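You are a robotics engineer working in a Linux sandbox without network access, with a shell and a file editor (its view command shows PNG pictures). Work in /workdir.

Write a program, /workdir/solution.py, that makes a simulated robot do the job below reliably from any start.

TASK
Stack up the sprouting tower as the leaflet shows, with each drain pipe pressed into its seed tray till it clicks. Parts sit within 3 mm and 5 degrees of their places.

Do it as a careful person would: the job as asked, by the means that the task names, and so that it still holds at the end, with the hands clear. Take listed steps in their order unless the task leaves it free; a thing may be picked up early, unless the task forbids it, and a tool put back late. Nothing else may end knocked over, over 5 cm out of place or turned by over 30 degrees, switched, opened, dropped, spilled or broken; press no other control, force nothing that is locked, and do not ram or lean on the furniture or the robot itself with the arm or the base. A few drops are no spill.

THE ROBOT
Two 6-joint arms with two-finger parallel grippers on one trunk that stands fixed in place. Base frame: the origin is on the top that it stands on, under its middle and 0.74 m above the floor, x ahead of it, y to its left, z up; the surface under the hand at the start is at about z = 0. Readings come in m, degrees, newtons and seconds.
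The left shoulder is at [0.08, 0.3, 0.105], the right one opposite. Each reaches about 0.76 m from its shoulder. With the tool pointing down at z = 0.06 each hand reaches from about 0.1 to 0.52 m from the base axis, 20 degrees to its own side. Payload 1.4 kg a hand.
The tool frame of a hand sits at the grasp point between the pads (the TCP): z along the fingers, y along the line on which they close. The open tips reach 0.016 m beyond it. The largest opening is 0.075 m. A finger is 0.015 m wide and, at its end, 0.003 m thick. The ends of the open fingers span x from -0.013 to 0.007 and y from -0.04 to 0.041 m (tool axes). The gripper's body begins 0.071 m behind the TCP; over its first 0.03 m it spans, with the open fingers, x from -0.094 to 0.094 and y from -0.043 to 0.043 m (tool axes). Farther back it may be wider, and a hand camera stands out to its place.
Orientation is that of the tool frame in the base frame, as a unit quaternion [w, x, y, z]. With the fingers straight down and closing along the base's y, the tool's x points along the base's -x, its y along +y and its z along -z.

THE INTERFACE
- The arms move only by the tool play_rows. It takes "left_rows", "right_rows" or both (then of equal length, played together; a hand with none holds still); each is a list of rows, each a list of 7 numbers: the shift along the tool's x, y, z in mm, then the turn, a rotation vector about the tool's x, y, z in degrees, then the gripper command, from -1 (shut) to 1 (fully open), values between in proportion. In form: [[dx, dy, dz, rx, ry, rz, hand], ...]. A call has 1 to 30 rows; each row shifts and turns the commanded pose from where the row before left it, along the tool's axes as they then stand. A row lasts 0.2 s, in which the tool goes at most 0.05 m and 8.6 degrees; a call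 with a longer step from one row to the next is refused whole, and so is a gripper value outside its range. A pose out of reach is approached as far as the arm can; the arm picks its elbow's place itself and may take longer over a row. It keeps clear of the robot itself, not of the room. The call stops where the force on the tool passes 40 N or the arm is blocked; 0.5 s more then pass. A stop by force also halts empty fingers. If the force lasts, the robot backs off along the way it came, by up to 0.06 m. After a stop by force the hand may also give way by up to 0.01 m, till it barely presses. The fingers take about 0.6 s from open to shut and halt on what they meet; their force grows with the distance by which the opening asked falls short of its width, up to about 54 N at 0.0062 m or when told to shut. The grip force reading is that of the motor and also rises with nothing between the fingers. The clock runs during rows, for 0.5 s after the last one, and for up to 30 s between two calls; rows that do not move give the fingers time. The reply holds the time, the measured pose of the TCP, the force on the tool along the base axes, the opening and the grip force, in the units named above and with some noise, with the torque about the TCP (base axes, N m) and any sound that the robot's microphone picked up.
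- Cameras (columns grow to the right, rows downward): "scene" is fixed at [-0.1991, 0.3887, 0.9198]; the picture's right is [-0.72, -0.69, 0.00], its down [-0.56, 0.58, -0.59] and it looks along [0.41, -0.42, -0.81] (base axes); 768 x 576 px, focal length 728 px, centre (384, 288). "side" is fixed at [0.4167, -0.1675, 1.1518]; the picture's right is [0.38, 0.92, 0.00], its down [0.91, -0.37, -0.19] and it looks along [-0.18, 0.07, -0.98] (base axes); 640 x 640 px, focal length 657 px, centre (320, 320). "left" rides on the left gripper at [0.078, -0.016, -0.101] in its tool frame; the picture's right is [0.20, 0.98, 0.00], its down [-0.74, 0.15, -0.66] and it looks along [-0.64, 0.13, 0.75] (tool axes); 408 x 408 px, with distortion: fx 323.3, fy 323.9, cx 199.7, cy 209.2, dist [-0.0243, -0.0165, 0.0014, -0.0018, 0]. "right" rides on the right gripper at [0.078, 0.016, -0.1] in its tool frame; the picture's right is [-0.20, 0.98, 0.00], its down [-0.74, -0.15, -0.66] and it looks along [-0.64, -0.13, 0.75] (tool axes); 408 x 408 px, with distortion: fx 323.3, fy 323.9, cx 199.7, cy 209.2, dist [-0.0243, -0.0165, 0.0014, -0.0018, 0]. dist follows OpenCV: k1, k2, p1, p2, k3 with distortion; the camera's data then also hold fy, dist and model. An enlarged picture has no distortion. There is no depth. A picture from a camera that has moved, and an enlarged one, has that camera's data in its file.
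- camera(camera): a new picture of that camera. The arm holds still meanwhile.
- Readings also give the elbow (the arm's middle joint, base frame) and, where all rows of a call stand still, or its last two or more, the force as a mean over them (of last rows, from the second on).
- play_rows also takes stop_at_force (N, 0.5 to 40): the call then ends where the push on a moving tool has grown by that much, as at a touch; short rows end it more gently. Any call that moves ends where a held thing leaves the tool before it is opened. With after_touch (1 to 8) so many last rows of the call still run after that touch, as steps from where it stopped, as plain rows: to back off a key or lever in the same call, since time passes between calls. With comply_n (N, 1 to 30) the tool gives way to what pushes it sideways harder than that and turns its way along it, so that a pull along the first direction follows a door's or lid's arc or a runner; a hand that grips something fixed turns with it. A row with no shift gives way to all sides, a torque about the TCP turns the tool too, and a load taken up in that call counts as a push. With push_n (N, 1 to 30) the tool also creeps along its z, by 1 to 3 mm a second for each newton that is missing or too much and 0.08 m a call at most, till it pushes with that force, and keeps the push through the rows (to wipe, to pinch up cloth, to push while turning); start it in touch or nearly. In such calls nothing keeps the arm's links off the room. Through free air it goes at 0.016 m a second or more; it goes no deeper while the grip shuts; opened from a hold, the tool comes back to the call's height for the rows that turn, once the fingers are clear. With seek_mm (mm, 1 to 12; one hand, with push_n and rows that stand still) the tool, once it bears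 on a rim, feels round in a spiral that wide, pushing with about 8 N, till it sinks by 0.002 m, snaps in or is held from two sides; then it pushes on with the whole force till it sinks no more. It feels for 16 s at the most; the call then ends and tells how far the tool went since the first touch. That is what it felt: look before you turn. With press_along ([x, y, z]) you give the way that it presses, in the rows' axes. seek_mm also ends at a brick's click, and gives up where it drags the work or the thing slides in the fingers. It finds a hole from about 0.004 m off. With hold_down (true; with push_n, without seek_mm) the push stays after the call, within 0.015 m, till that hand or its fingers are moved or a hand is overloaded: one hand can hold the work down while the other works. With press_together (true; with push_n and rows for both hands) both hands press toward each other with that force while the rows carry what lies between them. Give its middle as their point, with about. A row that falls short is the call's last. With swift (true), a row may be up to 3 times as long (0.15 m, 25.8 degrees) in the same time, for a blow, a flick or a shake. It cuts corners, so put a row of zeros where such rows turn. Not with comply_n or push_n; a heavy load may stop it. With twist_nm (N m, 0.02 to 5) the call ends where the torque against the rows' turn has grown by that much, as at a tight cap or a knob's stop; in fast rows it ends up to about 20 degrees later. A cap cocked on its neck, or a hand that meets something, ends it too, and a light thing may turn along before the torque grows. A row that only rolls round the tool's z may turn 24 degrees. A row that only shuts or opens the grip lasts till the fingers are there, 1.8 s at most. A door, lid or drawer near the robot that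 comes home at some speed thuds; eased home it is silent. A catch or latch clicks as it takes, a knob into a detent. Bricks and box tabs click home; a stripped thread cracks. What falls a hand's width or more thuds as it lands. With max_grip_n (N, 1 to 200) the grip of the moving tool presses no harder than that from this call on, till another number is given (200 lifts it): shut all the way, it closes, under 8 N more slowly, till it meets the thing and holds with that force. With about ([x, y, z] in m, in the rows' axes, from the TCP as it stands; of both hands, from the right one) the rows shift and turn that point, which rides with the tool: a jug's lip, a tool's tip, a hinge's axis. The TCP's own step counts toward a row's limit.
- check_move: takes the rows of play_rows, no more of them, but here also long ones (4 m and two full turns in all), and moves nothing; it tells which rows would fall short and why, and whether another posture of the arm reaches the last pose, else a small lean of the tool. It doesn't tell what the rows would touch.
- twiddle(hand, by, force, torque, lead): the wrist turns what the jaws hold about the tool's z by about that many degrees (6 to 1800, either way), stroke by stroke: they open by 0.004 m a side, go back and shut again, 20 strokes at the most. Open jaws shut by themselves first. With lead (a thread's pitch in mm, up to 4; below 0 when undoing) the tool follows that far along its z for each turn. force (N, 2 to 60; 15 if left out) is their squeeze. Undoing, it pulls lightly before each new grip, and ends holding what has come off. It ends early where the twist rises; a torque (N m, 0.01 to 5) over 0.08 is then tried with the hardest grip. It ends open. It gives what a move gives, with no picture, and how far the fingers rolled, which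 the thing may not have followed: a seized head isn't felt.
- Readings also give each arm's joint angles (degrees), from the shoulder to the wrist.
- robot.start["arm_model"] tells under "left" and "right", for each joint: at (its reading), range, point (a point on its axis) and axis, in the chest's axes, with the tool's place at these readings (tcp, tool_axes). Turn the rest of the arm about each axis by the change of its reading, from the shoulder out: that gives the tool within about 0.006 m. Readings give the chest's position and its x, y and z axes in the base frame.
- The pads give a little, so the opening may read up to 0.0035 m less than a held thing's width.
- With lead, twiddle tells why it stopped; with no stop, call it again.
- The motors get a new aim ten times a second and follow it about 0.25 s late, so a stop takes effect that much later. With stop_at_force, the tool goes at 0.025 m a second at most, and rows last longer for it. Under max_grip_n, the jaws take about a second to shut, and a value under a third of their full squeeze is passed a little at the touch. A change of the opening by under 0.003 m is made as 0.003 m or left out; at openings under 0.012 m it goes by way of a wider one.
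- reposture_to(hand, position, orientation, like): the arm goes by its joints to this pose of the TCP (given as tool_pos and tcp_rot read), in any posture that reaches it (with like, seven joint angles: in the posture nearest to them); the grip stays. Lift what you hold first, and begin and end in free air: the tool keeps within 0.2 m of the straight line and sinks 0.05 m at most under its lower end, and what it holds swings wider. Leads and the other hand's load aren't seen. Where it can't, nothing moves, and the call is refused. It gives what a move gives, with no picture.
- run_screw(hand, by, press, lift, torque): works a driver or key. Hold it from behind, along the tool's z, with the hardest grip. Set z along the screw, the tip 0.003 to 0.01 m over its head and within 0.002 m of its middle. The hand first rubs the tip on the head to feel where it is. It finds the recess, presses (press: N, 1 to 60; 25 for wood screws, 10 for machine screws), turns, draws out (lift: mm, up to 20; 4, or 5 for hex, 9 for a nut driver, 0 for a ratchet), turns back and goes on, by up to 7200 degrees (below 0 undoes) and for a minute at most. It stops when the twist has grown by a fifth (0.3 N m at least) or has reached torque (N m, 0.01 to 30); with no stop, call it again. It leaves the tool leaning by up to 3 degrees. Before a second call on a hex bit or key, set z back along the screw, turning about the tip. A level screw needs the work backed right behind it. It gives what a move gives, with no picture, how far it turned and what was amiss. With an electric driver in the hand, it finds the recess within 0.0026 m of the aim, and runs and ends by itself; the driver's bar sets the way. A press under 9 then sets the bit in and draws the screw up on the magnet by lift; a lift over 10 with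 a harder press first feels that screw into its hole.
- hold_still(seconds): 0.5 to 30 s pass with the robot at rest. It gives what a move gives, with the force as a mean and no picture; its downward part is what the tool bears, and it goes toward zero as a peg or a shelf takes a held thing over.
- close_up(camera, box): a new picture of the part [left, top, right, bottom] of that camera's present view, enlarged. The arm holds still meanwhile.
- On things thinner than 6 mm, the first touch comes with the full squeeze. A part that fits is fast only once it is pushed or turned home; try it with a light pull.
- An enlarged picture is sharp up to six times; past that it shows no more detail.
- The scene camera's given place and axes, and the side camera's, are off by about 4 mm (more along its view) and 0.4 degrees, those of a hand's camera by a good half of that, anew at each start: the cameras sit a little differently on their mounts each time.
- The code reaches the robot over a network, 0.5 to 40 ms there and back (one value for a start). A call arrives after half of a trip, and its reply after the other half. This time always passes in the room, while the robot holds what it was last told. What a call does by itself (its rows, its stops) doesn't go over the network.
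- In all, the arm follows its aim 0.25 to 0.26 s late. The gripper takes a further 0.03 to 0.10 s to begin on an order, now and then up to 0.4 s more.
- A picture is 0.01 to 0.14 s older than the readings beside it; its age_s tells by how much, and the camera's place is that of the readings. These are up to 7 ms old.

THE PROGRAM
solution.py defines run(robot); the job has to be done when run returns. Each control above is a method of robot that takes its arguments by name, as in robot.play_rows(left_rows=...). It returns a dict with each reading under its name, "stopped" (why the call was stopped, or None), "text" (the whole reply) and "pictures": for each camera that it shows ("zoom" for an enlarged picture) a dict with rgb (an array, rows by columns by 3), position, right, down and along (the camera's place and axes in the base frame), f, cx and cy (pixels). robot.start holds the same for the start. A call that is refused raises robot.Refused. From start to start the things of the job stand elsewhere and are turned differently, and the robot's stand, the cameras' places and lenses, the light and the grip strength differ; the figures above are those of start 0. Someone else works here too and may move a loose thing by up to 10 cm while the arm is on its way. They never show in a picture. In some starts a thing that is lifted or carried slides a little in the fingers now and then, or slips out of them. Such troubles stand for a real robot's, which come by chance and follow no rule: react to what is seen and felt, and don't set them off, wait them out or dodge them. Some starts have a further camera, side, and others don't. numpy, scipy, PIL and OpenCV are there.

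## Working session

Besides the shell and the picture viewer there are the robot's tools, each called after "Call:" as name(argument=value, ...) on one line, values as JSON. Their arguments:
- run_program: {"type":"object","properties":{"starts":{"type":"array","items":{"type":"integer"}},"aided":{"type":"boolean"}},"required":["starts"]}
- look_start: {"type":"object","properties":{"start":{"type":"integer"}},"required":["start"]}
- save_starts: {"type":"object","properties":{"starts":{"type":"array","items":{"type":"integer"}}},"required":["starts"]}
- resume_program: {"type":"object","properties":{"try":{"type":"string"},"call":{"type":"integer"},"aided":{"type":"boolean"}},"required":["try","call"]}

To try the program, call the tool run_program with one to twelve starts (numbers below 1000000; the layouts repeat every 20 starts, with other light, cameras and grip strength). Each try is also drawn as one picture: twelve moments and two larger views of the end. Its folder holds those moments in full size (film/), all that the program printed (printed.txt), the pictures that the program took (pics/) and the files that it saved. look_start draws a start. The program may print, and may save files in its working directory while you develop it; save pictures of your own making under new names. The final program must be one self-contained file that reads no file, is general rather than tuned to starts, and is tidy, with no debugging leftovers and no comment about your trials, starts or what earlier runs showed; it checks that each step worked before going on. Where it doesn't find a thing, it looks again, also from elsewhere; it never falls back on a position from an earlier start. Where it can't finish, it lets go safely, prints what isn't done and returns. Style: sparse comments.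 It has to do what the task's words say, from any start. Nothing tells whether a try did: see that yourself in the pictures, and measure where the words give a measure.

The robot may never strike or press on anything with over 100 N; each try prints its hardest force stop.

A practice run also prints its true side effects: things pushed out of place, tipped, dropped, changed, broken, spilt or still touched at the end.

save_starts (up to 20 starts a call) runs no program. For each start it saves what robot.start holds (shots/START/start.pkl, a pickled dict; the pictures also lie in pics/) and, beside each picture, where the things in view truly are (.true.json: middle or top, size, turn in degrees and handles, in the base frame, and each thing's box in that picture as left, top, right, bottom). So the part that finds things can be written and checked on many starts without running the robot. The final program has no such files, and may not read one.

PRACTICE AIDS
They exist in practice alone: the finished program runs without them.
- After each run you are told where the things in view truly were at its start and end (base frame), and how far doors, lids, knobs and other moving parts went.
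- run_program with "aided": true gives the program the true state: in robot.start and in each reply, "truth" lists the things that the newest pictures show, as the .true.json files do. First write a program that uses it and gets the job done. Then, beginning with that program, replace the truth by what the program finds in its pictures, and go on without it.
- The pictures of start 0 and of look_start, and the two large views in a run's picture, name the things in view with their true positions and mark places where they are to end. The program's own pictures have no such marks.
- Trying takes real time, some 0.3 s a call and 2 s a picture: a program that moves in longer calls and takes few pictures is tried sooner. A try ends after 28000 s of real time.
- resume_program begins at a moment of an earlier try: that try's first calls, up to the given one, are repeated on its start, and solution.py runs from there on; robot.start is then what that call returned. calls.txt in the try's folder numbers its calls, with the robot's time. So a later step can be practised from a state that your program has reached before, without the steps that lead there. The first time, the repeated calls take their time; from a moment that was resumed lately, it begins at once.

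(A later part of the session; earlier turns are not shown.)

Call:
run_program(starts=[97,90,86,83,84,72,73], aided=true)

```text
start 97: the program ran to its end; ended at 488 s after 406 calls; force stops 0; side effects: none; picture: runs/022_start97/film.png
truly, at the start (base frame, m): sprouter basin middle [0.242, -0.172, 0.023], turned 127.0 degrees; seed tray middle [0.231, 0.178, 0.029], turned -56.0 degrees; seed mesh middle [0.437, -0.353, 0.017], turned -90.0 degrees; siphon bell middle [0.275, 0.038, 0.022], turned 69.0 degrees; seed tray middle [0.437, 0.137, 0.032], turned -90.0 degrees; seed mesh middle [0.482, -0.564, 0.017], turned -133.0 degrees; siphon bell middle [0.204, 0.048, 0.013], turned -98.0 degrees; seed tray middle [0.437, -0.007, 0.032], turned -90.0 degrees; seed mesh middle [0.293, -0.497, 0.017], turned -90.0 degrees; siphon bell middle [0.272, -0.045, 0.022], turned -122.0 degrees; sprouter lid middle [0.233, -0.341, 0.024], turned -1.0 degrees; drain pipe middle [0.32, 0.037, 0.022], turned -90.0 degrees; drain pipe middle [0.323, 0.014, 0.015], turned -115.0 degrees; drain pipe middle [0.354, -0.062, 0.015], turned -85.0 degrees; sprouting tower mesh board middle [0.365, -0.425, 0.004], turned -90.0 degrees; label feeder middle [0.326, 0.49, 0.038], turned -90.0 degrees
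truly, at the end (base frame, m): sprouter basin middle [0.242, -0.172, 0.023], turned 127.0 degrees; seed tray middle [0.242, -0.172, 0.102], turned -126.0 degrees; seed mesh middle [0.437, -0.353, 0.017], turned -90.0 degrees; siphon bell middle [0.275, 0.038, 0.022], turned 69.0 degrees; seed tray middle [0.241, -0.173, 0.062], turned -108.0 degrees; seed mesh middle [0.482, -0.564, 0.017], turned -133.0 degrees; siphon bell middle [0.204, 0.048, 0.013], turned -98.0 degrees; seed tray middle [0.437, -0.007, 0.032], turned -90.0 degrees; seed mesh middle [0.241, -0.173, 0.059], turned -20.0 degrees; siphon bell middle [0.241, -0.173, 0.064], turned -146.0 degrees; sprouter lid middle [0.233, -0.341, 0.024], turned -1.0 degrees; drain pipe middle [0.241, -0.173, 0.059], turned -110.0 degrees; drain pipe middle [0.323, 0.014, 0.015], turned -115.0 degrees; drain pipe middle [0.354, -0.062, 0.015], turned -85.0 degrees; sprouting tower mesh board middle [0.365, -0.425, 0.004], turned -90.0 degrees; address label middle [0.3, 0.49, 0.075], turned -90.0 degrees
[133] Setback: forced drop of pipe (tower)
[266] Setback: forced drop of mesh (tower)
[301] Setback: forced drop of bell (way)
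cpu 42

start 90: the program crashed; ended at 172 s after 138 calls; force stops 0; side effects: none; picture: runs/022_start90/film.png
truly, at the start (base frame, m): sprouter basin middle [0.321, -0.118, 0.023], turned 58.0 degrees; seed tray middle [0.232, 0.251, 0.029], turned -159.0 degrees; seed mesh middle [0.437, -0.303, 0.017], turned -90.0 degrees; siphon bell middle [0.276, 0.11, 0.022], turned -133.0 degrees; seed tray middle [0.492, 0.23, 0.029], turned 133.0 degrees; seed mesh middle [0.488, -0.491, 0.017], turned 162.0 degrees; siphon bell middle [0.26, 0.043, 0.022], turned -90.0 degrees; seed tray middle [0.437, 0.043, 0.032], turned -90.0 degrees; seed mesh middle [0.283, -0.504, 0.017], turned 38.0 degrees; siphon bell middle [0.26, -0.001, 0.022], turned -90.0 degrees; sprouter lid middle [0.245, -0.335, 0.024], turned 60.0 degrees; drain pipe middle [0.295, 0.058, 0.015], turned -121.0 degrees; drain pipe middle [0.339, 0.045, 0.015], turned -38.0 degrees; drain pipe middle [0.219, 0.156, 0.012], turned 172.0 degrees; sprouting tower mesh board middle [0.365, -0.375, 0.004], turned -90.0 degrees; sprouting tower tray board middle [0.365, 0.115, 0.009], turned -90.0 degrees
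truly, at the end (base frame, m): sprouter basin middle [0.321, -0.118, 0.023], turned 58.0 degrees; seed tray middle [0.322, -0.119, 0.062], turned 166.0 degrees; seed mesh middle [0.437, -0.303, 0.017], turned -90.0 degrees; siphon bell middle [0.276, 0.11, 0.022], turned -133.0 degrees; seed tray middle [0.492, 0.23, 0.029], turned 133.0 degrees; seed mesh middle [0.488, -0.491, 0.017], turned 162.0 degrees; siphon bell middle [0.26, 0.043, 0.022], turned -90.0 degrees; seed tray middle [0.437, 0.043, 0.032], turned -90.0 degrees; seed mesh middle [0.283, -0.504, 0.017], turned 38.0 degrees; siphon bell middle [0.26, -0.001, 0.022], turned -90.0 degrees; sprouter lid middle [0.245, -0.335, 0.024], turned 60.0 degrees; drain pipe middle [0.295, 0.058, 0.015], turned -121.0 degrees; drain pipe middle [0.311, -0.075, 0.013], turned -117.0 degrees; drain pipe middle [0.219, 0.156, 0.012], turned 172.0 degrees; sprouting tower tray board middle [0.365, 0.115, 0.009], turned -90.0 degrees; sprouting tower leaflet middle [0.618, -0.121, 0.133], turned -90.0 degrees
[74] Setback: the right arm stopped: stopped in row 11 (right hand): the held thing left the tool; the commanded pose is now the measured one
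[122] Setback: forced drop of tray (tower)
cpu 38
Traceback (most recent call last):
  File "solution.py", line 2450, in run
    try: _run(REC)
         ~~~~^^^^^
  File "solution.py", line 2313, in run
    if not job.add(shape):
           ~~~~~~~^^^^^^^
  File "solution.py", line 2460, in add
    return _add(job,shape)
  File "solution.py", line 2437, in g
    P(open(f'state/{REC.n}.pkl','wb')).dump(job); ev('CHECKPOINT',name,REC.n); return f(job,*a)
                                                                                      ~^^^^^^^^
  File "solution.py", line 2299, in add
    return self.persist(lambda: self.advance(shape), 8)
           ~~~~~~~~~~~~^^^^^^^^^^^^^^^^^^^^^^^^^^^^^^^^
  File "solution.py", line 2266, in persist
    if step():
       ~~~~^^
  File "solution.py", line 2299, in <lambda>
    return self.persist(lambda: self.advance(shape), 8)
                                ~~~~~~~~~~~~^^^^^^^
  File "solution.py", line 2280, in advance
    if self.dropped and self.search_tower(shape):
                        ~~~~~~~~~~~~~~~~~^^^^^^^
  File "solution.py", line 2416, in g
    t=time.process_time(); ev('>',name,*[brief(x) for x in a[:args]]); r=f(s,*a,**k)
                                                                         ~^^^^^^^^^^
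  File "solution.py", line 1673, in search_tower
    arm = self.vantage(self.base().at(0.7 * self.base().shape.high))
                       ~~~~~~~~~^^
  File "solution.py", line 1719, in base
    return self.room.base()
           ~~~~~~~~~~~~~~^^
  File "solution.py", line 1357, in base
    return [b for b in self.tower if b.shape in (BASIN, TRAY)][-1]
           ~~~~~~~~~~~~~~~~~~~~~~~~~~~~~~~~~~~~~~~~~~~~~~~~~~~^^^^
IndexError: list index out of range

start 86: the program ran to its end; ended at 603 s after 546 calls; force stops 0; side effects: none; picture: runs/022_start86/film.png
truly, at the start (base frame, m): sprouter basin middle [0.295, -0.127, 0.023], turned -82.0 degrees; seed tray middle [0.299, 0.228, 0.032], turned -111.0 degrees; seed mesh middle [0.437, -0.303, 0.017], turned -90.0 degrees; siphon bell middle [0.239, 0.092, 0.022], turned -157.0 degrees; seed tray middle [0.496, 0.225, 0.029], turned 162.0 degrees; seed mesh middle [0.477, -0.459, 0.017], turned 145.0 degrees; siphon bell middle [0.26, 0.043, 0.022], turned -90.0 degrees; seed tray middle [0.437, 0.043, 0.032], turned -90.0 degrees; seed mesh middle [0.278, -0.513, 0.017], turned -47.0 degrees; siphon bell middle [0.26, -0.001, 0.022], turned -90.0 degrees; sprouter lid middle [0.283, -0.344, 0.024], turned -106.0 degrees; drain pipe middle [0.32, 0.087, 0.022], turned -90.0 degrees; drain pipe middle [0.32, 0.043, 0.022], turned -90.0 degrees; drain pipe middle [0.351, -0.009, 0.015], turned -32.0 degrees; sprouting tower mesh board middle [0.365, -0.375, 0.004], turned -90.0 degrees; sprouting tower tray board middle [0.365, 0.115, 0.009], turned -90.0 degrees
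truly, at the end (base frame, m): sprouter basin middle [0.296, -0.127, 0.023], turned -82.0 degrees; seed tray middle [0.296, -0.127, 0.062], turned -137.0 degrees; seed mesh middle [0.296, -0.126, 0.059], turned -51.0 degrees; siphon bell middle [0.239, 0.092, 0.022], turned -157.0 degrees; seed tray middle [0.496, 0.225, 0.029], turned 162.0 degrees; seed mesh middle [0.477, -0.459, 0.017], turned 145.0 degrees; siphon bell middle [0.26, 0.043, 0.022], turned -90.0 degrees; seed tray middle [0.296, -0.126, 0.102], turned -121.0 degrees; seed mesh middle [0.278, -0.513, 0.017], turned -47.0 degrees; siphon bell middle [0.296, -0.127, 0.064], turned -107.0 degrees; sprouter lid middle [0.283, -0.344, 0.024], turned -106.0 degrees; drain pipe middle [0.32, 0.087, 0.022], turned -90.0 degrees; drain pipe middle [0.296, -0.127, 0.059], turned -103.0 degrees; drain pipe middle [0.351, -0.009, 0.015], turned -32.0 degrees; pepper relish jar middle [0.097, 0.535, 0.022], turned -99.0 degrees; berry jam jar middle [0.179, 0.535, 0.022], turned -81.0 degrees
[187] Setback: forced drop of pipe (tower)
[257] Setback: the fingers did not get round the pipe
[412] Setback: forced drop of mesh (tower)
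cpu 54

start 83: the program ran to its end; ended at 576 s after 489 calls; force stops 0; side effects: none; picture: runs/022_start83/film.png
truly, at the start (base frame, m): sprouter basin middle [0.282, -0.119, 0.023], turned -101.0 degrees; seed tray middle [0.314, 0.204, 0.032], turned -178.0 degrees; seed mesh middle [0.437, -0.303, 0.017], turned -90.0 degrees; siphon bell middle [0.26, 0.087, 0.022], turned -90.0 degrees; seed tray middle [0.477, 0.237, 0.03], turned -8.0 degrees; seed mesh middle [0.454, -0.462, 0.017], turned 86.0 degrees; siphon bell middle [0.26, 0.043, 0.022], turned -90.0 degrees; seed tray middle [0.437, 0.043, 0.032], turned -90.0 degrees; seed mesh middle [0.261, -0.457, 0.017], turned 107.0 degrees; siphon bell middle [0.26, -0.001, 0.022], turned -90.0 degrees; sprouter lid middle [0.222, -0.303, 0.023], turned -163.0 degrees; drain pipe middle [0.32, 0.087, 0.022], turned -90.0 degrees; drain pipe middle [0.411, 0.139, 0.015], turned 32.0 degrees; drain pipe middle [0.355, -0.064, 0.008], turned 90.0 degrees; sprouting tower mesh board middle [0.365, -0.375, 0.004], turned -90.0 degrees; sprouting tower tray board middle [0.365, 0.115, 0.009], turned -90.0 degrees
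truly, at the end (base frame, m): sprouter basin middle [0.282, -0.119, 0.023], turned -101.0 degrees; seed tray middle [0.282, -0.12, 0.062], turned 162.0 degrees; seed mesh middle [0.437, -0.303, 0.017], turned -90.0 degrees; siphon bell middle [0.26, 0.087, 0.022], turned -90.0 degrees; seed tray middle [0.14, 0.036, 0.028], turned -72.0 degrees; seed mesh middle [0.454, -0.462, 0.017], turned 86.0 degrees; siphon bell middle [0.26, 0.043, 0.022], turned -90.0 degrees; seed tray middle [0.283, -0.12, 0.102], turned -111.0 degrees; seed mesh middle [0.283, -0.12, 0.059], turned -173.0 degrees; siphon bell middle [0.282, -0.12, 0.064], turned -112.0 degrees; sprouter lid middle [0.222, -0.303, 0.023], turned -163.0 degrees; drain pipe middle [0.282, -0.12, 0.059], turned -139.0 degrees; drain pipe middle [0.411, 0.139, 0.015], turned 32.0 degrees; drain pipe middle [0.176, 0.034, 0.007], turned -112.0 degrees; sprouting tower mesh board middle [0.365, -0.375, 0.004], turned -90.0 degrees
[227] Setback: forced drop of mesh (tower)
[262] Setback: forced drop of bell (way)
[374] Setback: forced drop of tray (tower)
cpu 52

start 84: the program ran to its end; ended at 753 s after 630 calls; force stops 0; side effects: none; picture: runs/022_start84/film.png
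truly, at the start (base frame, m): sprouter basin middle [0.318, -0.132, 0.023], turned -29.0 degrees; seed tray middle [0.306, 0.222, 0.032], turned -174.0 degrees; seed mesh middle [0.397, -0.296, 0.017], turned -88.0 degrees; siphon bell middle [0.26, 0.087, 0.022], turned -90.0 degrees; seed tray middle [0.49, 0.214, 0.03], turned -62.0 degrees; seed mesh middle [0.423, -0.475, 0.017], turned -58.0 degrees; siphon bell middle [0.26, 0.043, 0.022], turned -90.0 degrees; seed tray middle [0.437, 0.043, 0.032], turned -90.0 degrees; seed mesh middle [0.248, -0.514, 0.016], turned 83.0 degrees; siphon bell middle [0.26, -0.001, 0.022], turned -90.0 degrees; sprouter lid middle [0.236, -0.324, 0.024], turned -162.0 degrees; drain pipe middle [0.222, 0.051, 0.01], turned 151.0 degrees; drain pipe middle [0.335, 0.133, 0.015], turned 131.0 degrees; drain pipe middle [0.32, -0.001, 0.022], turned -90.0 degrees; sprouting tower mesh board middle [0.327, -0.37, 0.004], turned -88.0 degrees; sprouting tower tray board middle [0.365, 0.115, 0.009], turned -90.0 degrees
truly, at the end (base frame, m): sprouter basin middle [0.319, -0.131, 0.023], turned -29.0 degrees; seed tray middle [0.32, -0.132, 0.062], turned 169.0 degrees; seed mesh middle [0.32, -0.132, 0.059], turned -38.0 degrees; siphon bell middle [0.26, 0.087, 0.022], turned -90.0 degrees; seed tray middle [0.16, -0.123, 0.024], turned -133.0 degrees; seed mesh middle [0.423, -0.475, 0.017], turned -58.0 degrees; siphon bell middle [0.145, -0.013, 0.014], turned -79.0 degrees; seed tray middle [0.32, -0.131, 0.102], turned -85.0 degrees; seed mesh middle [0.248, -0.514, 0.016], turned 83.0 degrees; siphon bell middle [0.32, -0.132, 0.064], turned -95.0 degrees; sprouter lid middle [0.236, -0.324, 0.024], turned -162.0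 degrees; drain pipe middle [0.222, 0.051, 0.01], turned 151.0 degrees; drain pipe middle [0.335, 0.134, 0.016], turned 130.0 degrees; drain pipe middle [0.32, -0.132, 0.059], turned -32.0 degrees; sprouting tower mesh board middle [0.327, -0.37, 0.004], turned -88.0 degrees
[140] Setback: forced drop of pipe (way)
[262] Setback: forced drop of mesh (tower)
[299] Setback: forced drop of bell (tower)
[373] Setback: the bell did not go down to its seat
[418] Setback: the bell did not go down to its seat
[461] Setback: the bell did not go down to its seat
[514] Setback: forced drop of tray (tower)
cpu 62

start 72: the program ran to its end; ended at 705 s after 586 calls; force stops 0; side effects: none; picture: runs/022_start72/film.png
truly, at the start (base frame, m): sprouter basin middle [0.301, -0.141, 0.023], turned -82.0 degrees; seed tray middle [0.236, 0.216, 0.03], turned -38.0 degrees; seed mesh middle [0.402, -0.302, 0.017], turned 152.0 degrees; siphon bell middle [0.242, 0.084, 0.022], turned -95.0 degrees; seed tray middle [0.479, 0.179, 0.031], turned -166.0 degrees; seed mesh middle [0.461, -0.5, 0.017], turned -66.0 degrees; siphon bell middle [0.238, 0.04, 0.022], turned -95.0 degrees; seed tray middle [0.414, 0.023, 0.032], turned -95.0 degrees; seed mesh middle [0.258, -0.52, 0.016], turned -157.0 degrees; siphon bell middle [0.234, -0.004, 0.022], turned -95.0 degrees; sprouter lid middle [0.251, -0.371, 0.024], turned 98.0 degrees; drain pipe middle [0.28, 0.058, 0.015], turned -139.0 degrees; drain pipe middle [0.374, 0.131, 0.015], turned -15.0 degrees; drain pipe middle [0.293, -0.009, 0.022], turned -95.0 degrees; sprouting tower mesh board middle [0.365, -0.375, 0.004], turned -90.0 degrees; sprouting tower tray board middle [0.349, 0.102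, 0.009], turned -95.0 degrees
truly, at the end (base frame, m): sprouter basin middle [0.303, -0.141, 0.023], turned -81.0 degrees; seed tray middle [0.302, -0.141, 0.062], turned -98.0 degrees; seed mesh middle [0.302, -0.141, 0.059], turned -167.0 degrees; siphon bell middle [0.242, 0.084, 0.022], turned -95.0 degrees; seed tray middle [0.479, 0.179, 0.031], turned -166.0 degrees; seed mesh middle [0.461, -0.5, 0.017], turned -66.0 degrees; siphon bell middle [0.209, -0.056, 0.014], turned -96.0 degrees; seed tray middle [0.302, -0.141, 0.102], turned -131.0 degrees; seed mesh middle [0.258, -0.52, 0.016], turned -157.0 degrees; siphon bell middle [0.301, -0.141, 0.064], turned -118.0 degrees; sprouter lid middle [0.251, -0.371, 0.024], turned 98.0 degrees; drain pipe middle [0.28, 0.058, 0.015], turned -139.0 degrees; drain pipe middle [0.374, 0.131, 0.015], turned -15.0 degrees; drain pipe middle [0.302, -0.141, 0.059], turned -131.0 degrees; berry jam jar middle [0.179, 0.535, 0.022], turned -81.0 degrees; address label middle [0.3, 0.54, 0.075], turned -90.0 degrees
[192] Setback: forced drop of mesh (tower)
[230] Setback: forced drop of bell (tower)
[254] Setback: the bell has gone from its place
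[345] Setback: the bell did not go down to its seat
[393] Setback: the bell did not go down to its seat
[437] Setback: the bell did not go down to its seat
[496] Setback: forced drop of tray (tower)
[507] Setback: the tray can't be seen in the fingers
[517] Setback: the tray can't be seen in the fingers
[525] Setback: the right arm stopped: stopped in row 11 (right hand): the held thing left the tool; the commanded pose is now the measured one
cpu 59

start 73: the program ran to its end; ended at 412 s after 363 calls; force stops 0; side effects: none; picture: runs/022_start73/film.png
truly, at the start (base frame, m): sprouter basin middle [0.349, -0.117, 0.023], turned -99.0 degrees; seed tray middle [0.305, 0.21, 0.032], turned 128.0 degrees; seed mesh middle [0.437, -0.303, 0.017], turned -90.0 degrees; siphon bell middle [0.258, 0.079, 0.022], turned -90.0 degrees; seed tray middle [0.473, 0.21, 0.031], turned 164.0 degrees; seed mesh middle [0.446, -0.499, 0.017], turned -22.0 degrees; siphon bell middle [0.249, 0.039, 0.022], turned -179.0 degrees; seed tray middle [0.436, 0.036, 0.032], turned -90.0 degrees; seed mesh middle [0.266, -0.503, 0.017], turned -135.0 degrees; siphon bell middle [0.259, -0.009, 0.022], turned -90.0 degrees; sprouter lid middle [0.259, -0.294, 0.024], turned 44.0 degrees; drain pipe middle [0.318, 0.079, 0.022], turned -90.0 degrees; drain pipe middle [0.354, 0.044, 0.015], turned -65.0 degrees; drain pipe middle [0.319, -0.009, 0.022], turned -90.0 degrees; sprouting tower mesh board middle [0.365, -0.375, 0.004], turned -90.0 degrees; sprouting tower tray board middle [0.363, 0.108, 0.009], turned -90.0 degrees
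truly, at the end (base frame, m): sprouter basin middle [0.349, -0.117, 0.023], turned -99.0 degrees; seed tray middle [0.348, -0.118, 0.062], turned 117.0 degrees; seed mesh middle [0.437, -0.303, 0.017], turned -90.0 degrees; siphon bell middle [0.258, 0.079, 0.022], turned -90.0 degrees; seed tray middle [0.473, 0.21, 0.031], turned 164.0 degrees; seed mesh middle [0.446, -0.499, 0.017], turned -23.0 degrees; siphon bell middle [0.249, 0.039, 0.022], turned -179.0 degrees; seed tray middle [0.347, -0.117, 0.102], turned -78.0 degrees; seed mesh middle [0.347, -0.118, 0.059], turned -67.0 degrees; siphon bell middle [0.348, -0.118, 0.064], turned -123.0 degrees; sprouter lid middle [0.259, -0.294, 0.024], turned 44.0 degrees; drain pipe middle [0.318, 0.079, 0.022], turned -90.0 degrees; drain pipe middle [0.354, 0.044, 0.016], turned -65.0 degrees; drain pipe middle [0.348, -0.118, 0.059], turned -140.0 degrees; sprouting tower mesh board middle [0.365, -0.375, 0.004], turned -90.0 degrees
[70] Setback: forced drop of tray (tower)
[203] Setback: forced drop of mesh (tower)
[322] Setback: forced drop of tray (tower)
cpu 38
```

```bash
cd /workdir; cat build.sh; wc -l src/*.py; cat src/h_job.py
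```

```text
cd /workdir; if [ "$1" = final ]; then cat src/*.py > solution.py; else cat src/*.py dev/hook.py > solution.py; fi; python3 -m py_compile solution.py
   140 src/a_base.py
   214 src/b_shapes.py
   280 src/c_fit.py
   251 src/d_arm.py
   191 src/e_find.py
   222 src/f_plan.py
   165 src/g_room.py
   853 src/h_job.py
  2316 total


# ---------------------------------------------------------------- the job

STEPS = [TRAY, PIPE, MESH, BELL] * 3 + [LID]
FOOT, FLOOR, BOSS, PLUG = 0.008, 0.012, 0.0165, 0.007
WATCHING_ROOM = 0.31
OVER_THE_FINGERS = np.array([-0.48, 0, 0.88])  # where a hand's camera sees best
RIM_GLARE = 0.0007
DETOUR = 20.0  # the cost of putting a part down on its way
LEFT_HANDICAP = {TRAY: DETOUR, LID: DETOUR}  # at the tower the left arm is stretched far, and the right one watches badly
STIFFNESS = np.array([80.0, 80.0, 80.0, 10.0, 10.0, 10.0])


def seat_of(shape, base):
    """The height of a part's seat over the origin of the basin or tray that takes it, how far above the seat it
    first meets an edge, and how far above the seat the fingers let it go."""
    if shape in (TRAY, LID):
        return base.shape.high - FOOT, FOOT, 0.0015
    return {PIPE: (BOSS - PLUG, PLUG, 0.0015), MESH: (FLOOR, TRAY.high - FLOOR, 0.003), BELL: (FLOOR, 0.021, 0.0065)}[shape]


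def seated(shape, base):
    return body_at(shape, base.at(seat_of(shape, base)[0]), base.axis)


def offset_in(base, body):
    """A body's distance from another's axis, its height along it, and the angle between their axes."""
    p = apply(inv(base.T), body.origin)
    return math.hypot(p[0], p[1]), p[2], angle(base.axis, body.axis)


def glare(base, eye):
    """How much farther off a tray in the tower is than its glossy rim makes it look."""
    ray = base.middle - eye
    return unit(ray - base.axis * (ray @ base.axis)) * RIM_GLARE * (base.shape is TRAY)


def squared(held, hold):
    """A part's pose in the tool's frame, once the flat of the fingers has set it straight."""
    middle = [held.middle[0], hold.body.middle[1], held.middle[2]]
    axis = held.axis * ([0, 1, 0] if abs(hold.body.axis[1]) > 0.9 else [1, 0, 1])
    return body_at(held.shape, middle, axis, held.shape.middle[2])


def rest_posture(side, outward, radius, height, lean):
    yaw = outward if side == "left" else -outward
    return inverse(side, pose(tool_axes(yaw, lean), arm_base(side) + heading(yaw) * radius + UP * height))[0]


class Job:
    def __init__(self, robot):
        self.room, link = Room(), Link(robot)
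        self.left, self.right = self.arms = [Arm(link, "left"), Arm(link, "right")]
        self.cameras = [Camera(link, name) for name in ("scene", "side") if name in robot.start["pictures"]]
        self.rest = {arm: rest_posture(arm.side, 70, 0.17, 0.19, 12) for arm in self.arms}
        self.tried, self.dropped, self.rng = [], False, np.random.default_rng(0)

    def other(self, arm):
        return self.left if arm is self.right else self.right

    @staticmethod
    def solids(arm, margin=0.0):
        return arm_solids(arm.side, arm.q, arm.opening, margin) + ([arm.held.moved(arm.T)] if arm.held else [])

    def surroundings(self, arm, leave_out=()):
        """The things that an arm must keep clear of, and the faces that they stand on."""
        room, shift = self.room, translation(arm.offset)
        things = [s.moved(shift) for s in room.fixtures + room.sockets + room.loose + room.tower if s not in leave_out]
        return things, [s.moved(shift) for s in room.supports]

    def obstacles(self, arm):
        """All that is in an arm's way. Loose things may have been moved, so it keeps above their height everywhere."""
        things, supports = self.surroundings(arm)
        return Obstacles(things + supports + self.solids(self.other(arm), 0.005) + [CLUTTER])

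    def try_travel(self, arm, goal):
        corners = find_path(arm.side, arm.q, goal, arm.opening, arm.held, self.obstacles(arm))
        if corners is not None:
            arm.sweep(corners)
        return corners is not None

    def travel(self, arm, goal):
        if not self.try_travel(arm, goal):
            raise Setback(f"no free path for the {arm.side} arm")

    def visit(self, arm, goal):
        """Take an empty hand to a posture that it can do without, if there is ample room."""
        return self.obstacles(arm).clearance(arm_points(arm.side, goal, OPEN), 0.03) >= 0.03 and self.try_travel(arm, goal)

    def hover(self, arm, T, way, least, most):
        """Travel to a pose from which the tool can go straight in to T; an empty hand keeps that place well in view."""
        obstacles, things, options = self.obstacles(arm), Obstacles(self.surroundings(arm)[0]), []
        backward = -T[:3, 2] / max(-T[:3, 2] @ way, 0.7) - way
        for lift, share in itertools.product(np.linspace(least, most, 5), (0,) if arm.held else (0, 0.5, 1)):
            above = within_reach(arm.side, shifted(T, (way + backward * share) * lift))
            if above is not None:
                q = inverse(arm.side, above)[0]
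                room = obstacles.clearance(arm_points(arm.side, q, arm.opening, arm.held), 1.5 * TRAVEL_ROOM)
                cost = 0.15 * lift - room - min(room, 0.015)
                if not arm.held:
                    cost += 0.3 * max(np.linalg.norm(apply(inv(above), T[:3, 3])[:2] - [0.005, 0]) - 0.015, 0)
                    cost += 0.03 * things.hide(apply(above, arm.mount[:3, 3]), apply(T, [0, 0, 0.012]))
                options.append((cost, q))
        if not options:
            raise Setback("the way in is out of reach")
        self.travel(arm, min(options, key=lambda o: o[0])[1])

    def withdraw(self, arm, shift):
        arm.exit = None
        path = [within_reach(arm.side, T, 1.0) for T in line(arm.T, shifted(arm.T, shift), 0.008)]
        path = [inverse(arm.side, T)[0] for T in path if T is not None]
        if path:
            arm.follow(path)

    def park(self, arm):
        if np.abs(arm.q - self.rest[arm]).max() > 5:
            self.travel(arm, self.rest[arm])

    # ---- looking

    def calibrate(self, arm):
        """Find where the hand's camera truly sits, from where it sees the fingertips."""
        rays = {}
        for outward in (12, 55, 75, 0, -68, -80, 35, 100):
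            if not self.visit(arm, rest_posture(arm.side, outward, 0.19, 0.17, 5)):
                continue
            for s in {1, -1} - set(rays):
                tip = np.array([0.007, s * (arm.opening / 2 + 0.0016), 0.0155])
                view = arm.look(apply(arm.T, [tip]))
                uv = fingertip(view)
                if uv is not None:
                    ray = unit(view.ray(uv)) @ arm.T[:3, :3]
                    rays[s] = (np.eye(3) - np.outer(ray, ray), tip)
            if len(rays) == 2:
                eye = np.linalg.solve(sum(P for P, _ in rays.values()), sum(P @ tip for P, tip in rays.values()))
                if max(np.linalg.norm(P @ (eye - tip)) for P, tip in rays.values()) < 0.0004:
                    arm.mount, arm.blind = pose(arm.mount[:3, :3], eye), 0.0004
                    return
                rays = {}

    def arms_in(self, camera):
        shift = translation(camera.offset - (self.left.offset + self.right.offset) / 2)
        return [s.moved(shift) for arm in self.arms for s in self.solids(arm)]

    def glance(self):
        """Bring the map up to date with the fixed cameras."""
        wanted = [BASIN] if any(arm.held for arm in self.arms) else COUNT
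        for camera in self.cameras:
            view = self.room.view(camera, self.arms_in(camera))
            if camera is not self.cameras[0]:
                self.room.register(camera, view)
            self.room.forget_moved(camera, view)
            self.room.search(camera, view, wanted)

    def survey(self, wanted, enough, rounds=3):
        """Look for the wanted kinds of part from one place after another, till there is enough."""
        self.glance()
        if enough():
            return
        for arm in self.arms:
            self.park(arm)
        self.glance()
        looks = [(self.left, -35), (self.right, -40), (self.right, 15), (self.left, -65), (self.left, -8), (self.right, 50),
                 (self.right, -12), (self.right, -70)]
        for radius, lean in ((0.17, 3), (0.33, 10), (0.1, -10))[:rounds]:
            for arm, outward in looks:
                if not enough() and not arm.held:
                    self.park(self.other(arm))
                    arm.set_opening(OPEN)
                    if self.visit(arm, rest_posture(arm.side, outward, radius, 0.17 if lean > 0 else 0.13, lean)):
                        view = self.room.view(arm, self.solids(self.other(arm)))
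                        self.room.register(arm, view)
                        self.room.search(arm, view, wanted, 0.022)

    def vantage(self, point):
        """Take a hand to where its camera looks down on a point with nothing in the way; gives that arm."""
        options = []
        for arm in self.arms:
            self.park(arm)
            target, things = point + arm.offset, Obstacles(self.surroundings(arm)[0])
            for yaw, radius, height, lean in self.rng.uniform([-25, 0.1, 0.09, -15], [25, 0.45, 0.3, 35], (3000, 4)):
                yaw += bearing(target - arm_base(arm.side))
                T = pose(tool_axes(yaw, lean), arm_base(arm.side) + heading(yaw) * radius + UP * height)
                (q, margin), eye = inverse(arm.side, T), apply(T, arm.mount[:3, 3])
                aside = angle(target - eye, T[:3, :3] @ OVER_THE_FINGERS)
                if margin > 4 and aside < 9:
                    cost = (aside / 7) ** 2 + (angle(eye - target, UP) / 20) ** 2 + (np.linalg.norm(eye - target) / 0.07 - 3.7) ** 2
                    options.append((cost + 8 * things.hide(eye, target) + self.rng.uniform(0, 1.5), arm, q))
        for _, arm, q in sorted(options, key=lambda o: o[0])[:30]:
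            arm.set_opening(OPEN)
            if self.visit(arm, q):
                return arm
        raise Setback("no place from which to look")

    def examine(self, part):
        """Make a part out afresh, from near by."""
        arm = self.vantage(part.middle)
        view = self.room.view(arm, self.solids(self.other(arm)))
        self.room.register(arm, view, part.middle)
        self.room.loose.remove(part)
        self.room.search(arm, view, [part.shape], 0.022)

    def search_tower(self, due):
        """Look for missing parts in the tower and on it; True if the part that is due has fallen into its seat."""
        room = self.room
        self.glance()
        if not room.missing():
            return False
        arm = self.vantage(self.base().at(0.7 * self.base().shape.high))
        base = self.base().moved(translation(arm.offset if arm.tower_offset is None else arm.tower_offset))
        view = arm.look(hull(base, 0.035))
        outline = room.outline(base)
        base = base.moved(slide(view, outline))
        seen = refind(base, view, self.tower_at, outline[0].shape)
        base = seen if seen.score > 0.45 else base
        if due in (MESH, BELL) and due in room.missing() and colour_share(view, seated(due, base)) > 0.3:
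            with contextlib.suppress(Setback):
                self.inspect(arm, due, base, [])
                return True
        for shape in room.missing():
            level = base.at(FLOOR + 0.01) if shape.small else seated(shape, base).middle
            hiders = [] if shape in (TRAY, LID) else [base] + room.contents(base)
            alike = [b for b in room.contents(base) if b.shape.colour == shape.colour]
            for spot in colour_spots(view, shape, open_mask(view, view.hiders + hiders[:1], level[2]), alike, level[2]):
                if np.linalg.norm(spot - level) < TRAY.radius:
                    close = arm.look(hull(body_at(shape, spot, UP, shape.middle[2]), 0.014))
                    found = identify(close, shape, spot, hiders, 0.008)
                    if found.score > 0.55 and found.seen > 60 and colour_share(close, found) > (0.8 if shape in (TRAY, LID) else 0.3):
                        room.loose.append(found.moved(carrying(base, self.base())))
                        break
        return False

    def prepare(self):
        scene = self.cameras[0]
        self.room.find_furniture(scene.look(None, self.arms_in(scene)), scene.offset)
        area = np.array([(x, y, 0.02) for x in np.linspace(0.18, 0.52, 8) for y in np.linspace(-0.55, 0.33, 20)])
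        for arm in self.arms:
            arm.sync()
            self.calibrate(arm)
            things, options = Obstacles(self.surroundings(arm)[0]), []
            for outward, (radius, lean, cost) in itertools.product((70, 90), ((0.22, 20, 0), (0.17, 12, 3), (0.38, 25, 6))):
                q = rest_posture(arm.side, outward, radius, 0.19, lean)
                hidden = np.min([s.first_hit(scene.T[:3, 3], area) for s in arm_solids(arm.side, q, OPEN)], 0) < 1
                options.append((cost + outward / 20 + hidden.sum() - 3000 * things.clearance(arm_points(arm.side, q, OPEN), 0.05), q))
            self.rest[arm] = min(options, key=lambda o: o[0])[1]
            self.park(arm)
        for camera in self.cameras:
            self.room.find_furniture(camera.look(None, self.arms_in(camera)), camera.offset)
        self.survey(COUNT, lambda: all(shape.small for shape in self.room.missing()), 1)
        return True

    # ---- choosing

    def base(self):
        return self.room.base()

    def tower_at(self, base):
        """The top of the tower but for its topmost basin or tray, given where that one is seen."""
        return self.room.contents(base) + self.room.tiers(base)[1:2]

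    def placing(self, arm, held, opening, least=3.0):
        """The cost and the tool pose of putting a held part on its seat."""
        base = self.base().moved(translation(arm.offset))
        height, entry, release = seat_of(held.shape, base)
        if held.shape in (TRAY, LID) and np.linalg.norm((base.origin - arm_base(self.other(arm).side))[:2]) < WATCHING_ROOM:
            return np.inf, None
        things, supports = self.surroundings(arm, [b for b in self.room.tower if b.shape not in (BASIN, TRAY)])
        seat = body_at(held.shape, base.at(height + release - 0.001), base.axis)
        lifts = (entry - release + 0.006, entry + 0.025)
        cost, T = best_pose(arm.side, held, seat, base.axis, lifts, opening, Obstacles(things), Obstacles(supports), least=least)
        if T is not None and held.shape is PIPE:
            lever = jacobian(arm.side, inverse(arm.side, T)[0], seat.origin)[2, 3:5] * 180 / math.pi
            cost += (np.linalg.norm(lever) / 0.025) ** 2
        return cost, T

    def picking(self, arm, part, hold, extra=(), least=3.0):
        """The cost and the tool pose of taking a part; there may be extra things in the way."""
        body = part.moved(translation(arm.offset))
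        things, supports = self.surroundings(arm, [part])
        things += [b.moved(translation(arm.offset)) for b in extra]
< truncated lines 293-583 >
...     if self.try_travel(spotter, q):
                return spotter.relax()
        raise Setback("no place from which to watch the tower")

    def watch(self, spotter, arm, seen, base):
        """A picture from the side of the part over the tower, which shows how the two arms' readings differ."""
        hiders = [s.moved(carrying(arm.held.moved(arm.T), seen)) for s in arm_solids(arm.side, arm.q, arm.opening, 0.002)]
        view = spotter.look(np.vstack([hull(base, 0.004), hull(seen, 0.008)]), hiders)
        seen = ranged(fit(seen, [view], 0.003, 2, [base]), view, (0, -0.013, 0.013), 0.001, 1, [base])
        if seen.score < 0.45:
            raise Setback(f"the {seen.shape.name} can't be seen over the tower")
        self.between_arms = carrying(arm.held.moved(arm.T), seen)
        return seen, view

    def find_tower(self, spotter, arm, base):
        """See the tower from the side: gives its top tier, and that tier moved a little toward the basin's axis."""
        room = self.room
        seen = self.check_load(arm).moved(carrying(self.base().moved(translation(arm.offset)), base))
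        view = spotter.look(np.vstack([hull(base, 0.04), hull(seen, 0.04)]))
        turn = slide(view, room.outline(base) + [seen])
        outline = room.outline(base.moved(turn))
        seen = refind(seen.moved(turn), view, outline[:1])
        base = refind(base.moved(turn), view, lambda b: [seen] + self.tower_at(b), outline[0].shape)
        seen, view = self.watch(spotter, arm, seen, base)
        views, ray = [view], base.middle - view.eye
        if base.shape is TRAY:
            views.append(spotter.look(np.vstack([hull(b, 0.004) for b in room.tiers(base)[1:]]), view.hiders))
        tiers, support = max((fit_stack(room.tiers(base.moved(translation(ray * s))), views, lambda b: [seen] + room.contents(b))
                              for s in (0, -0.02, 0.02)), key=lambda r: r[1])
        if support < 30:
            raise Setback("the tower is not where it was")
        base = tiers[0]
        inward = 0.7 * (tiers[-1].middle - base.at((tiers[-1].middle - base.origin) @ base.axis) - glare(base, view.eye))
        print("   stack", round(support), np.round(inward / 0.7 * 1e3, 1))
        return base, base.moved(translation(glare(base, view.eye) + unit(inward) * min(np.linalg.norm(inward), 0.0008)))

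    def sight_seat(self, arm, base, first):
        """See the held part and the tray that takes it; gives that tray and the body to centre on."""
        shape, body = arm.held.shape, arm.held.moved(arm.T)
        views = [arm.look()]
        if first:
            outline = self.room.outline(base)
            base = base.moved(slide(views[0], outline, [body]))
            base = refind(base, views[0], lambda b: [body] + self.tower_at(b), outline[0].shape)
        if shape.small:
            views.append(arm.look(np.vstack([hull(body, 0.006), hull(body_at(HUB, base.at(FLOOR), base.axis), 0.004)])))
        body = self.check_load(arm, views[-1], [base] + self.tower_at(base))
        for used, shift, tilt in ((views[:1], 0.002, 1.5), (views, 0.0012, 1)):
            base = track(base, used, shift, tilt, lambda b: [body] + self.tower_at(b))
        if base.score < 0.45 or base.support < 10:
            raise Setback("the tower is not where it was")
        if shape is BELL:
            hub = body_at(HUB, base.at(FLOOR), base.axis)
            hub = track(hub, views[1:], leeway(0.0004, base.T[:3, :2] * 0.0012), 0.3, [base, body] + self.tower_at(base)[:1])
            if hub.score > 0.45:
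                return base, body_at(TRAY, hub.at(HUB.high), base.axis, FLOOR + HUB.high)
        return base, base if shape.small else base.moved(translation(glare(base, views[0].eye)))

    def place(self, arm, T):
        shape, hold, spotter = arm.held.shape, arm.hold, self.other(arm)
        stacked = shape in (TRAY, LID)
        base = target = self.base().moved(translation(arm.offset))
        height, entry, release = seat_of(shape, base)
        level = release + 0.4 * max(entry - 0.01, 0)
        top = entry + 0.003 + 3.7 * shape.radius * (entry + 0.005 - level)
        clear, size = base.shape.high - height - release, 0.0006 if shape.small else 0.0007
        self.park(spotter)
        self.hover(arm, T, base.axis, clear + 0.025, clear + 0.05)
        if stacked:
            self.post(spotter, arm, T)
            offset = spotter.offset if spotter.tower_offset is None else spotter.tower_offset
            watched, mark = self.find_tower(spotter, arm, self.base().moved(translation(offset)))
            base = target = mark.moved(inv(self.between_arms))
        else:
            base, target = self.sight_seat(arm, base, True)
        if np.linalg.norm(base.origin - self.base().origin - arm.offset) > (0.04 if arm.tower_offset is None else 0.022):
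            raise Setback("the tower is not where it was")
        arm.tower_offset = base.origin - self.base().origin
        arm.offset = arm.tower_offset.copy()
        arm.exit = base.axis * (clear + 0.035 + 0.015 * stacked)
        tolerance = leeway(size, base.axis * 0.0012)

        def look(sunk=False):
            nonlocal base, target
            if stacked and sunk:
                self.check_load(arm)
            elif stacked:
                seen, view = self.watch(spotter, arm, self.check_load(arm).moved(self.between_arms), watched)
                if track(watched, [view], 0.001, 0.3, [seen] + self.tower_at(watched)).score < 0.25:
                    raise Setback("the tower is not where it was")
                base = target = mark.moved(inv(self.between_arms))
            else:
                base, target = self.sight_seat(arm, base, False)
            aside, above, lean = offset_in(target, arm.held.moved(arm.T))
            print(f"   look {aside * 1e3:.1f} {(above - height) * 1e3:.1f} {lean:.1f}")
            return aside, above - height

        def over_seat(gap):
            upright = carrying(arm.held.moved(T), body_at(shape, target.at(height + level), target.axis)) @ T
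            return swung(arm.side, upright, arm.held.origin, target.axis * (gap - level))

        def centre():
            arm.glide(over_seat(top), 0.004)
            for n in range(6):
                aside, above = look()
                askew = np.linalg.norm(arm.error(over_seat(top), arm.held.origin)[3:])
                if n == 5 or aside < 1.4 * size and abs(above - top) < 0.002 and askew < 1.7:
                    return aside < 0.002
                arm.settle(over_seat(top), arm.held.origin, tolerance, 1.0)

        def lower(gap):
            for n in range(3):
                if not arm.creep(target.at(height + gap), -target.axis, arm.held.origin, tolerance, 1.0):
                    return False
                aside, above = look(gap < entry)
                if above > gap + 0.003 or n == 2 or aside < 1.4 * size:
                    return above <= gap + 0.003 and aside < 0.003

        arm.glide(within_reach(arm.side, over_seat(top + 0.009), 1.0), 0.008)
        look()
        arm.clicked, stages = False, np.linspace(top, release, 2 + int((top - release) / 0.015))[1:]
        for _ in range(3):
            centred, home = centre(), base
            if centred and all(lower(gap) for gap in stages):
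                break
        else:
            raise Setback(f"the {shape.name} did not go down to its seat")
        if shape is PIPE and not self.press(arm, -base.axis) and look()[1] > 0.0007:
            raise Setback("the pipe did not click home")
        middle = home if shape is PIPE else base
        aside, above, _ = offset_in(middle, arm.held.moved(arm.T))
        if shape.small and aside > (0.0012 if shape is BELL else size):
            arm.creep(middle.at(above), -base.axis, arm.held.origin, tolerance, 1.0)
        arm.hold = arm.held = None
        arm.set_opening(hold.opening)
        self.withdraw(arm, arm.exit)
        if stacked:
            self.inspect(spotter, shape, watched, self.solids(arm, 0.008))
        else:
            self.inspect(arm, shape, base, [])

    def inspect(self, eye, shape, base, hiders):
        """Enter the part that was let go into the tower if it sits as it should, else among the loose ones."""
        height = seat_of(shape, base)[0]
        views = [eye.look(np.vstack([hull(base, 0.006), hull(seated(shape, base), 0.006)]), hiders)]
        for shift, tilt in [(leeway(0.0002, views[0].T[:3, :2] * 0.001), 0.15)] if hiders else [(0.004, 2), (0.001, 1)]:
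            base = track(base, views, shift, tilt, lambda b: [seated(shape, b)] + self.tower_at(b))
        if shape.small:
            views.append(eye.look(hull(seated(shape, base), 0.01)))
        others = [base] + self.tower_at(base)
        seen = track(seated(shape, base), views, 0.001, 2, others)
        if seen.score < 0.55:
            seen = likeliest([seen, track(track(seen, views, 0.004, 6, others), views, 0.001, 2, others)])
        aside, above, lean = offset_in(base, seen)
        print(f"   inspect {shape.name} {seen.score:.2f} {aside * 1e3:.1f} {(above - height) * 1e3:.1f} {lean:.1f}")
        if seen.score > 0.45 and aside < 0.004 and abs(above - height) < 0.0025 and lean < (4 if shape.small else 2.8):
            self.room.tower.append(seated(shape, self.base()))
            return
        if seen.score > 0.45:
            self.room.loose.append(seen.moved(carrying(base, self.base())))
        self.dropped = True
        raise Setback(f"the {shape.name} does not sit right")

    def press(self, arm, way):
        """Push straight along the way, harder and harder, by aiming each soft joint past where it stands."""
        start, point = arm.q, apply(arm.T, arm.held.origin)
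        for force in range(4, 37, 4):
            if not arm.clicked:
                torque = jacobian(arm.side, arm.q, point)[:3].T @ way * force * 180 / math.pi
                lead = np.degrees(torque / STIFFNESS) + arm.slip().mean(0) + STICTION * [0, 1, 0, 0, 0, 0]
                arm.play([forward(arm.side, start + lead)[0]] * 3)
                print("   press", force, np.round((apply(arm.T, arm.held.origin) - point) * 1e3, 1), arm.clicked)
        arm.relax()
        return arm.clicked

    def resting_place(self, arm):
        """A free spot from which the held part will be easy to take, in whichever way it can rest there."""
        shape, rng, options = arm.held.shape, self.rng, []
        things, supports = map(Obstacles, self.surroundings(arm))
        costs, taller = self.ways(shape), [seated(TRAY, self.base())] * shape.small
        axes = resting_axes(shape)[2:] + [UP] * 12 + [-UP] * 4 * shape.small
        for _ in range(3000):
            point, axis = rng.uniform([0.14, -0.55, 0.0], [0.46, 0.33, 0.0]), rng.choice(axes)
            foot = np.array([[*(point + heading(a) * (shape.radius + 0.012) + arm.offset + UP * 0.009), 0] for a in range(0, 360, 30)])
            heights = [supports.clearance(foot[k:k + 1], 1) for k in range(len(foot))]
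            room = things.clearance(np.vstack([foot, foot.mean(0)]), 0.04)
            if np.ptp(heights) > 0.001 or room < (0.025 if shape.small else 0.008):
                continue
            body = self.room.grounded(body_at(shape, point + UP * (0.005 + shape.middle[2]), axis, shape.middle[2]), point + UP)
            above = body.moved(translation(arm.offset + UP * 0.004))
            cost, T = best_pose(arm.side, arm.held, above, UP, (0.016, 0.05), arm.hold.opening, things, supports)
            if T is not None:
                onward = self.easiest(body, costs, DETOUR, taller)[0]
                cost += 8 * ((abs(axis[2]) > 0.9) == (shape is PIPE)) + 20 * np.linalg.norm(point - [0.28, -0.05, 0.0]) - 50 * room
                options.append((cost + 2 * onward, onward < DETOUR, T, body))
                if sum(o[1] for o in options) > 11 or len(options) > 80:
                    break
        if not options:
            raise Setback(f"no place to put the {shape.name} down")
        return min(options, key=lambda o: o[0])[2:]

    def set_down(self, arm):
        T, body = self.resting_place(arm)
        opening = arm.hold.opening
        self.park(self.other(arm))
        self.hover(arm, T, UP, 0.04, 0.085)
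        arm.exit = UP * 0.07
        arm.glide(shifted(T, UP * 0.008), 0.008)
        arm.glide(shifted(T, -UP * 0.008), 0.003, False)
        arm.hold = arm.held = None
        arm.set_opening(opening)
        self.room.loose.append(body)
        self.withdraw(arm, arm.exit)

    # ---- the steps

    def laden(self):
        return next((arm for arm in self.arms if arm.held), None)

    def back_off(self):
        for arm in self.arms:
            if arm.held is not None and arm.opening < (0.001 if arm.held.shape is TRAY else 0.004):
                arm.hold, arm.held, self.dropped = None, None, True
            if arm.exit is not None:
                self.withdraw(arm, arm.exit)

    def persist(self, step, attempts):
        """Try a step till it says that it is done."""
        for _ in range(attempts):
            try:
                self.back_off()
                if step():
                    return True
            except Setback as setback:
                print(f"Setback: {setback}")
        return False

    def advance(self, shape):
        """One go at adding a part of this kind to the tower."""
        arm = self.laden()
        if arm or not self.room.tower:
            self.survey([BASIN], lambda: self.room.tower)
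        if not self.room.tower:
            raise Setback("the basin is nowhere to be seen")
        if not arm:
            if self.dropped and self.search_tower(shape):
                return True
            self.survey([shape], lambda: self.room.parts(shape))
            arm = self.fetch(*(self.in_the_way(shape) or self.choose(shape)))
        arm.goes += 1
        wanted = arm.held.shape is shape and arm.goes <= 3
        if wanted and arm.hold.use == "pass":
            arm = self.hand_over(arm)
        relay = shape in LEFT_HANDICAP and arm is self.left and arm.goes == 1 and len(self.tried) < 4
        if wanted and arm.hold.use == "place" and not relay:
            arm.offset = arm.offset if arm.tower_offset is None else arm.tower_offset.copy()
            T = self.placing(arm, arm.held, arm.hold.opening, 1.2)[1]
            if T is not None:
                self.place(arm, T)
                return True
        self.set_down(arm)

    def add(self, shape):
        self.tried = []
        return self.persist(lambda: self.advance(shape), 16)

    def leave(self):
        if self.laden():
            self.set_down(self.laden())
        for arm in self.arms:
            self.park(arm)
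        return True


def run(robot):
    job = Job(robot)
    job.persist(job.prepare, 3)
    for n, shape in enumerate(STEPS):
        if not job.add(shape):
            print("Not done: " + ", ".join(s.name for s in STEPS[n:]))
            break
    job.persist(job.leave, 4)
```

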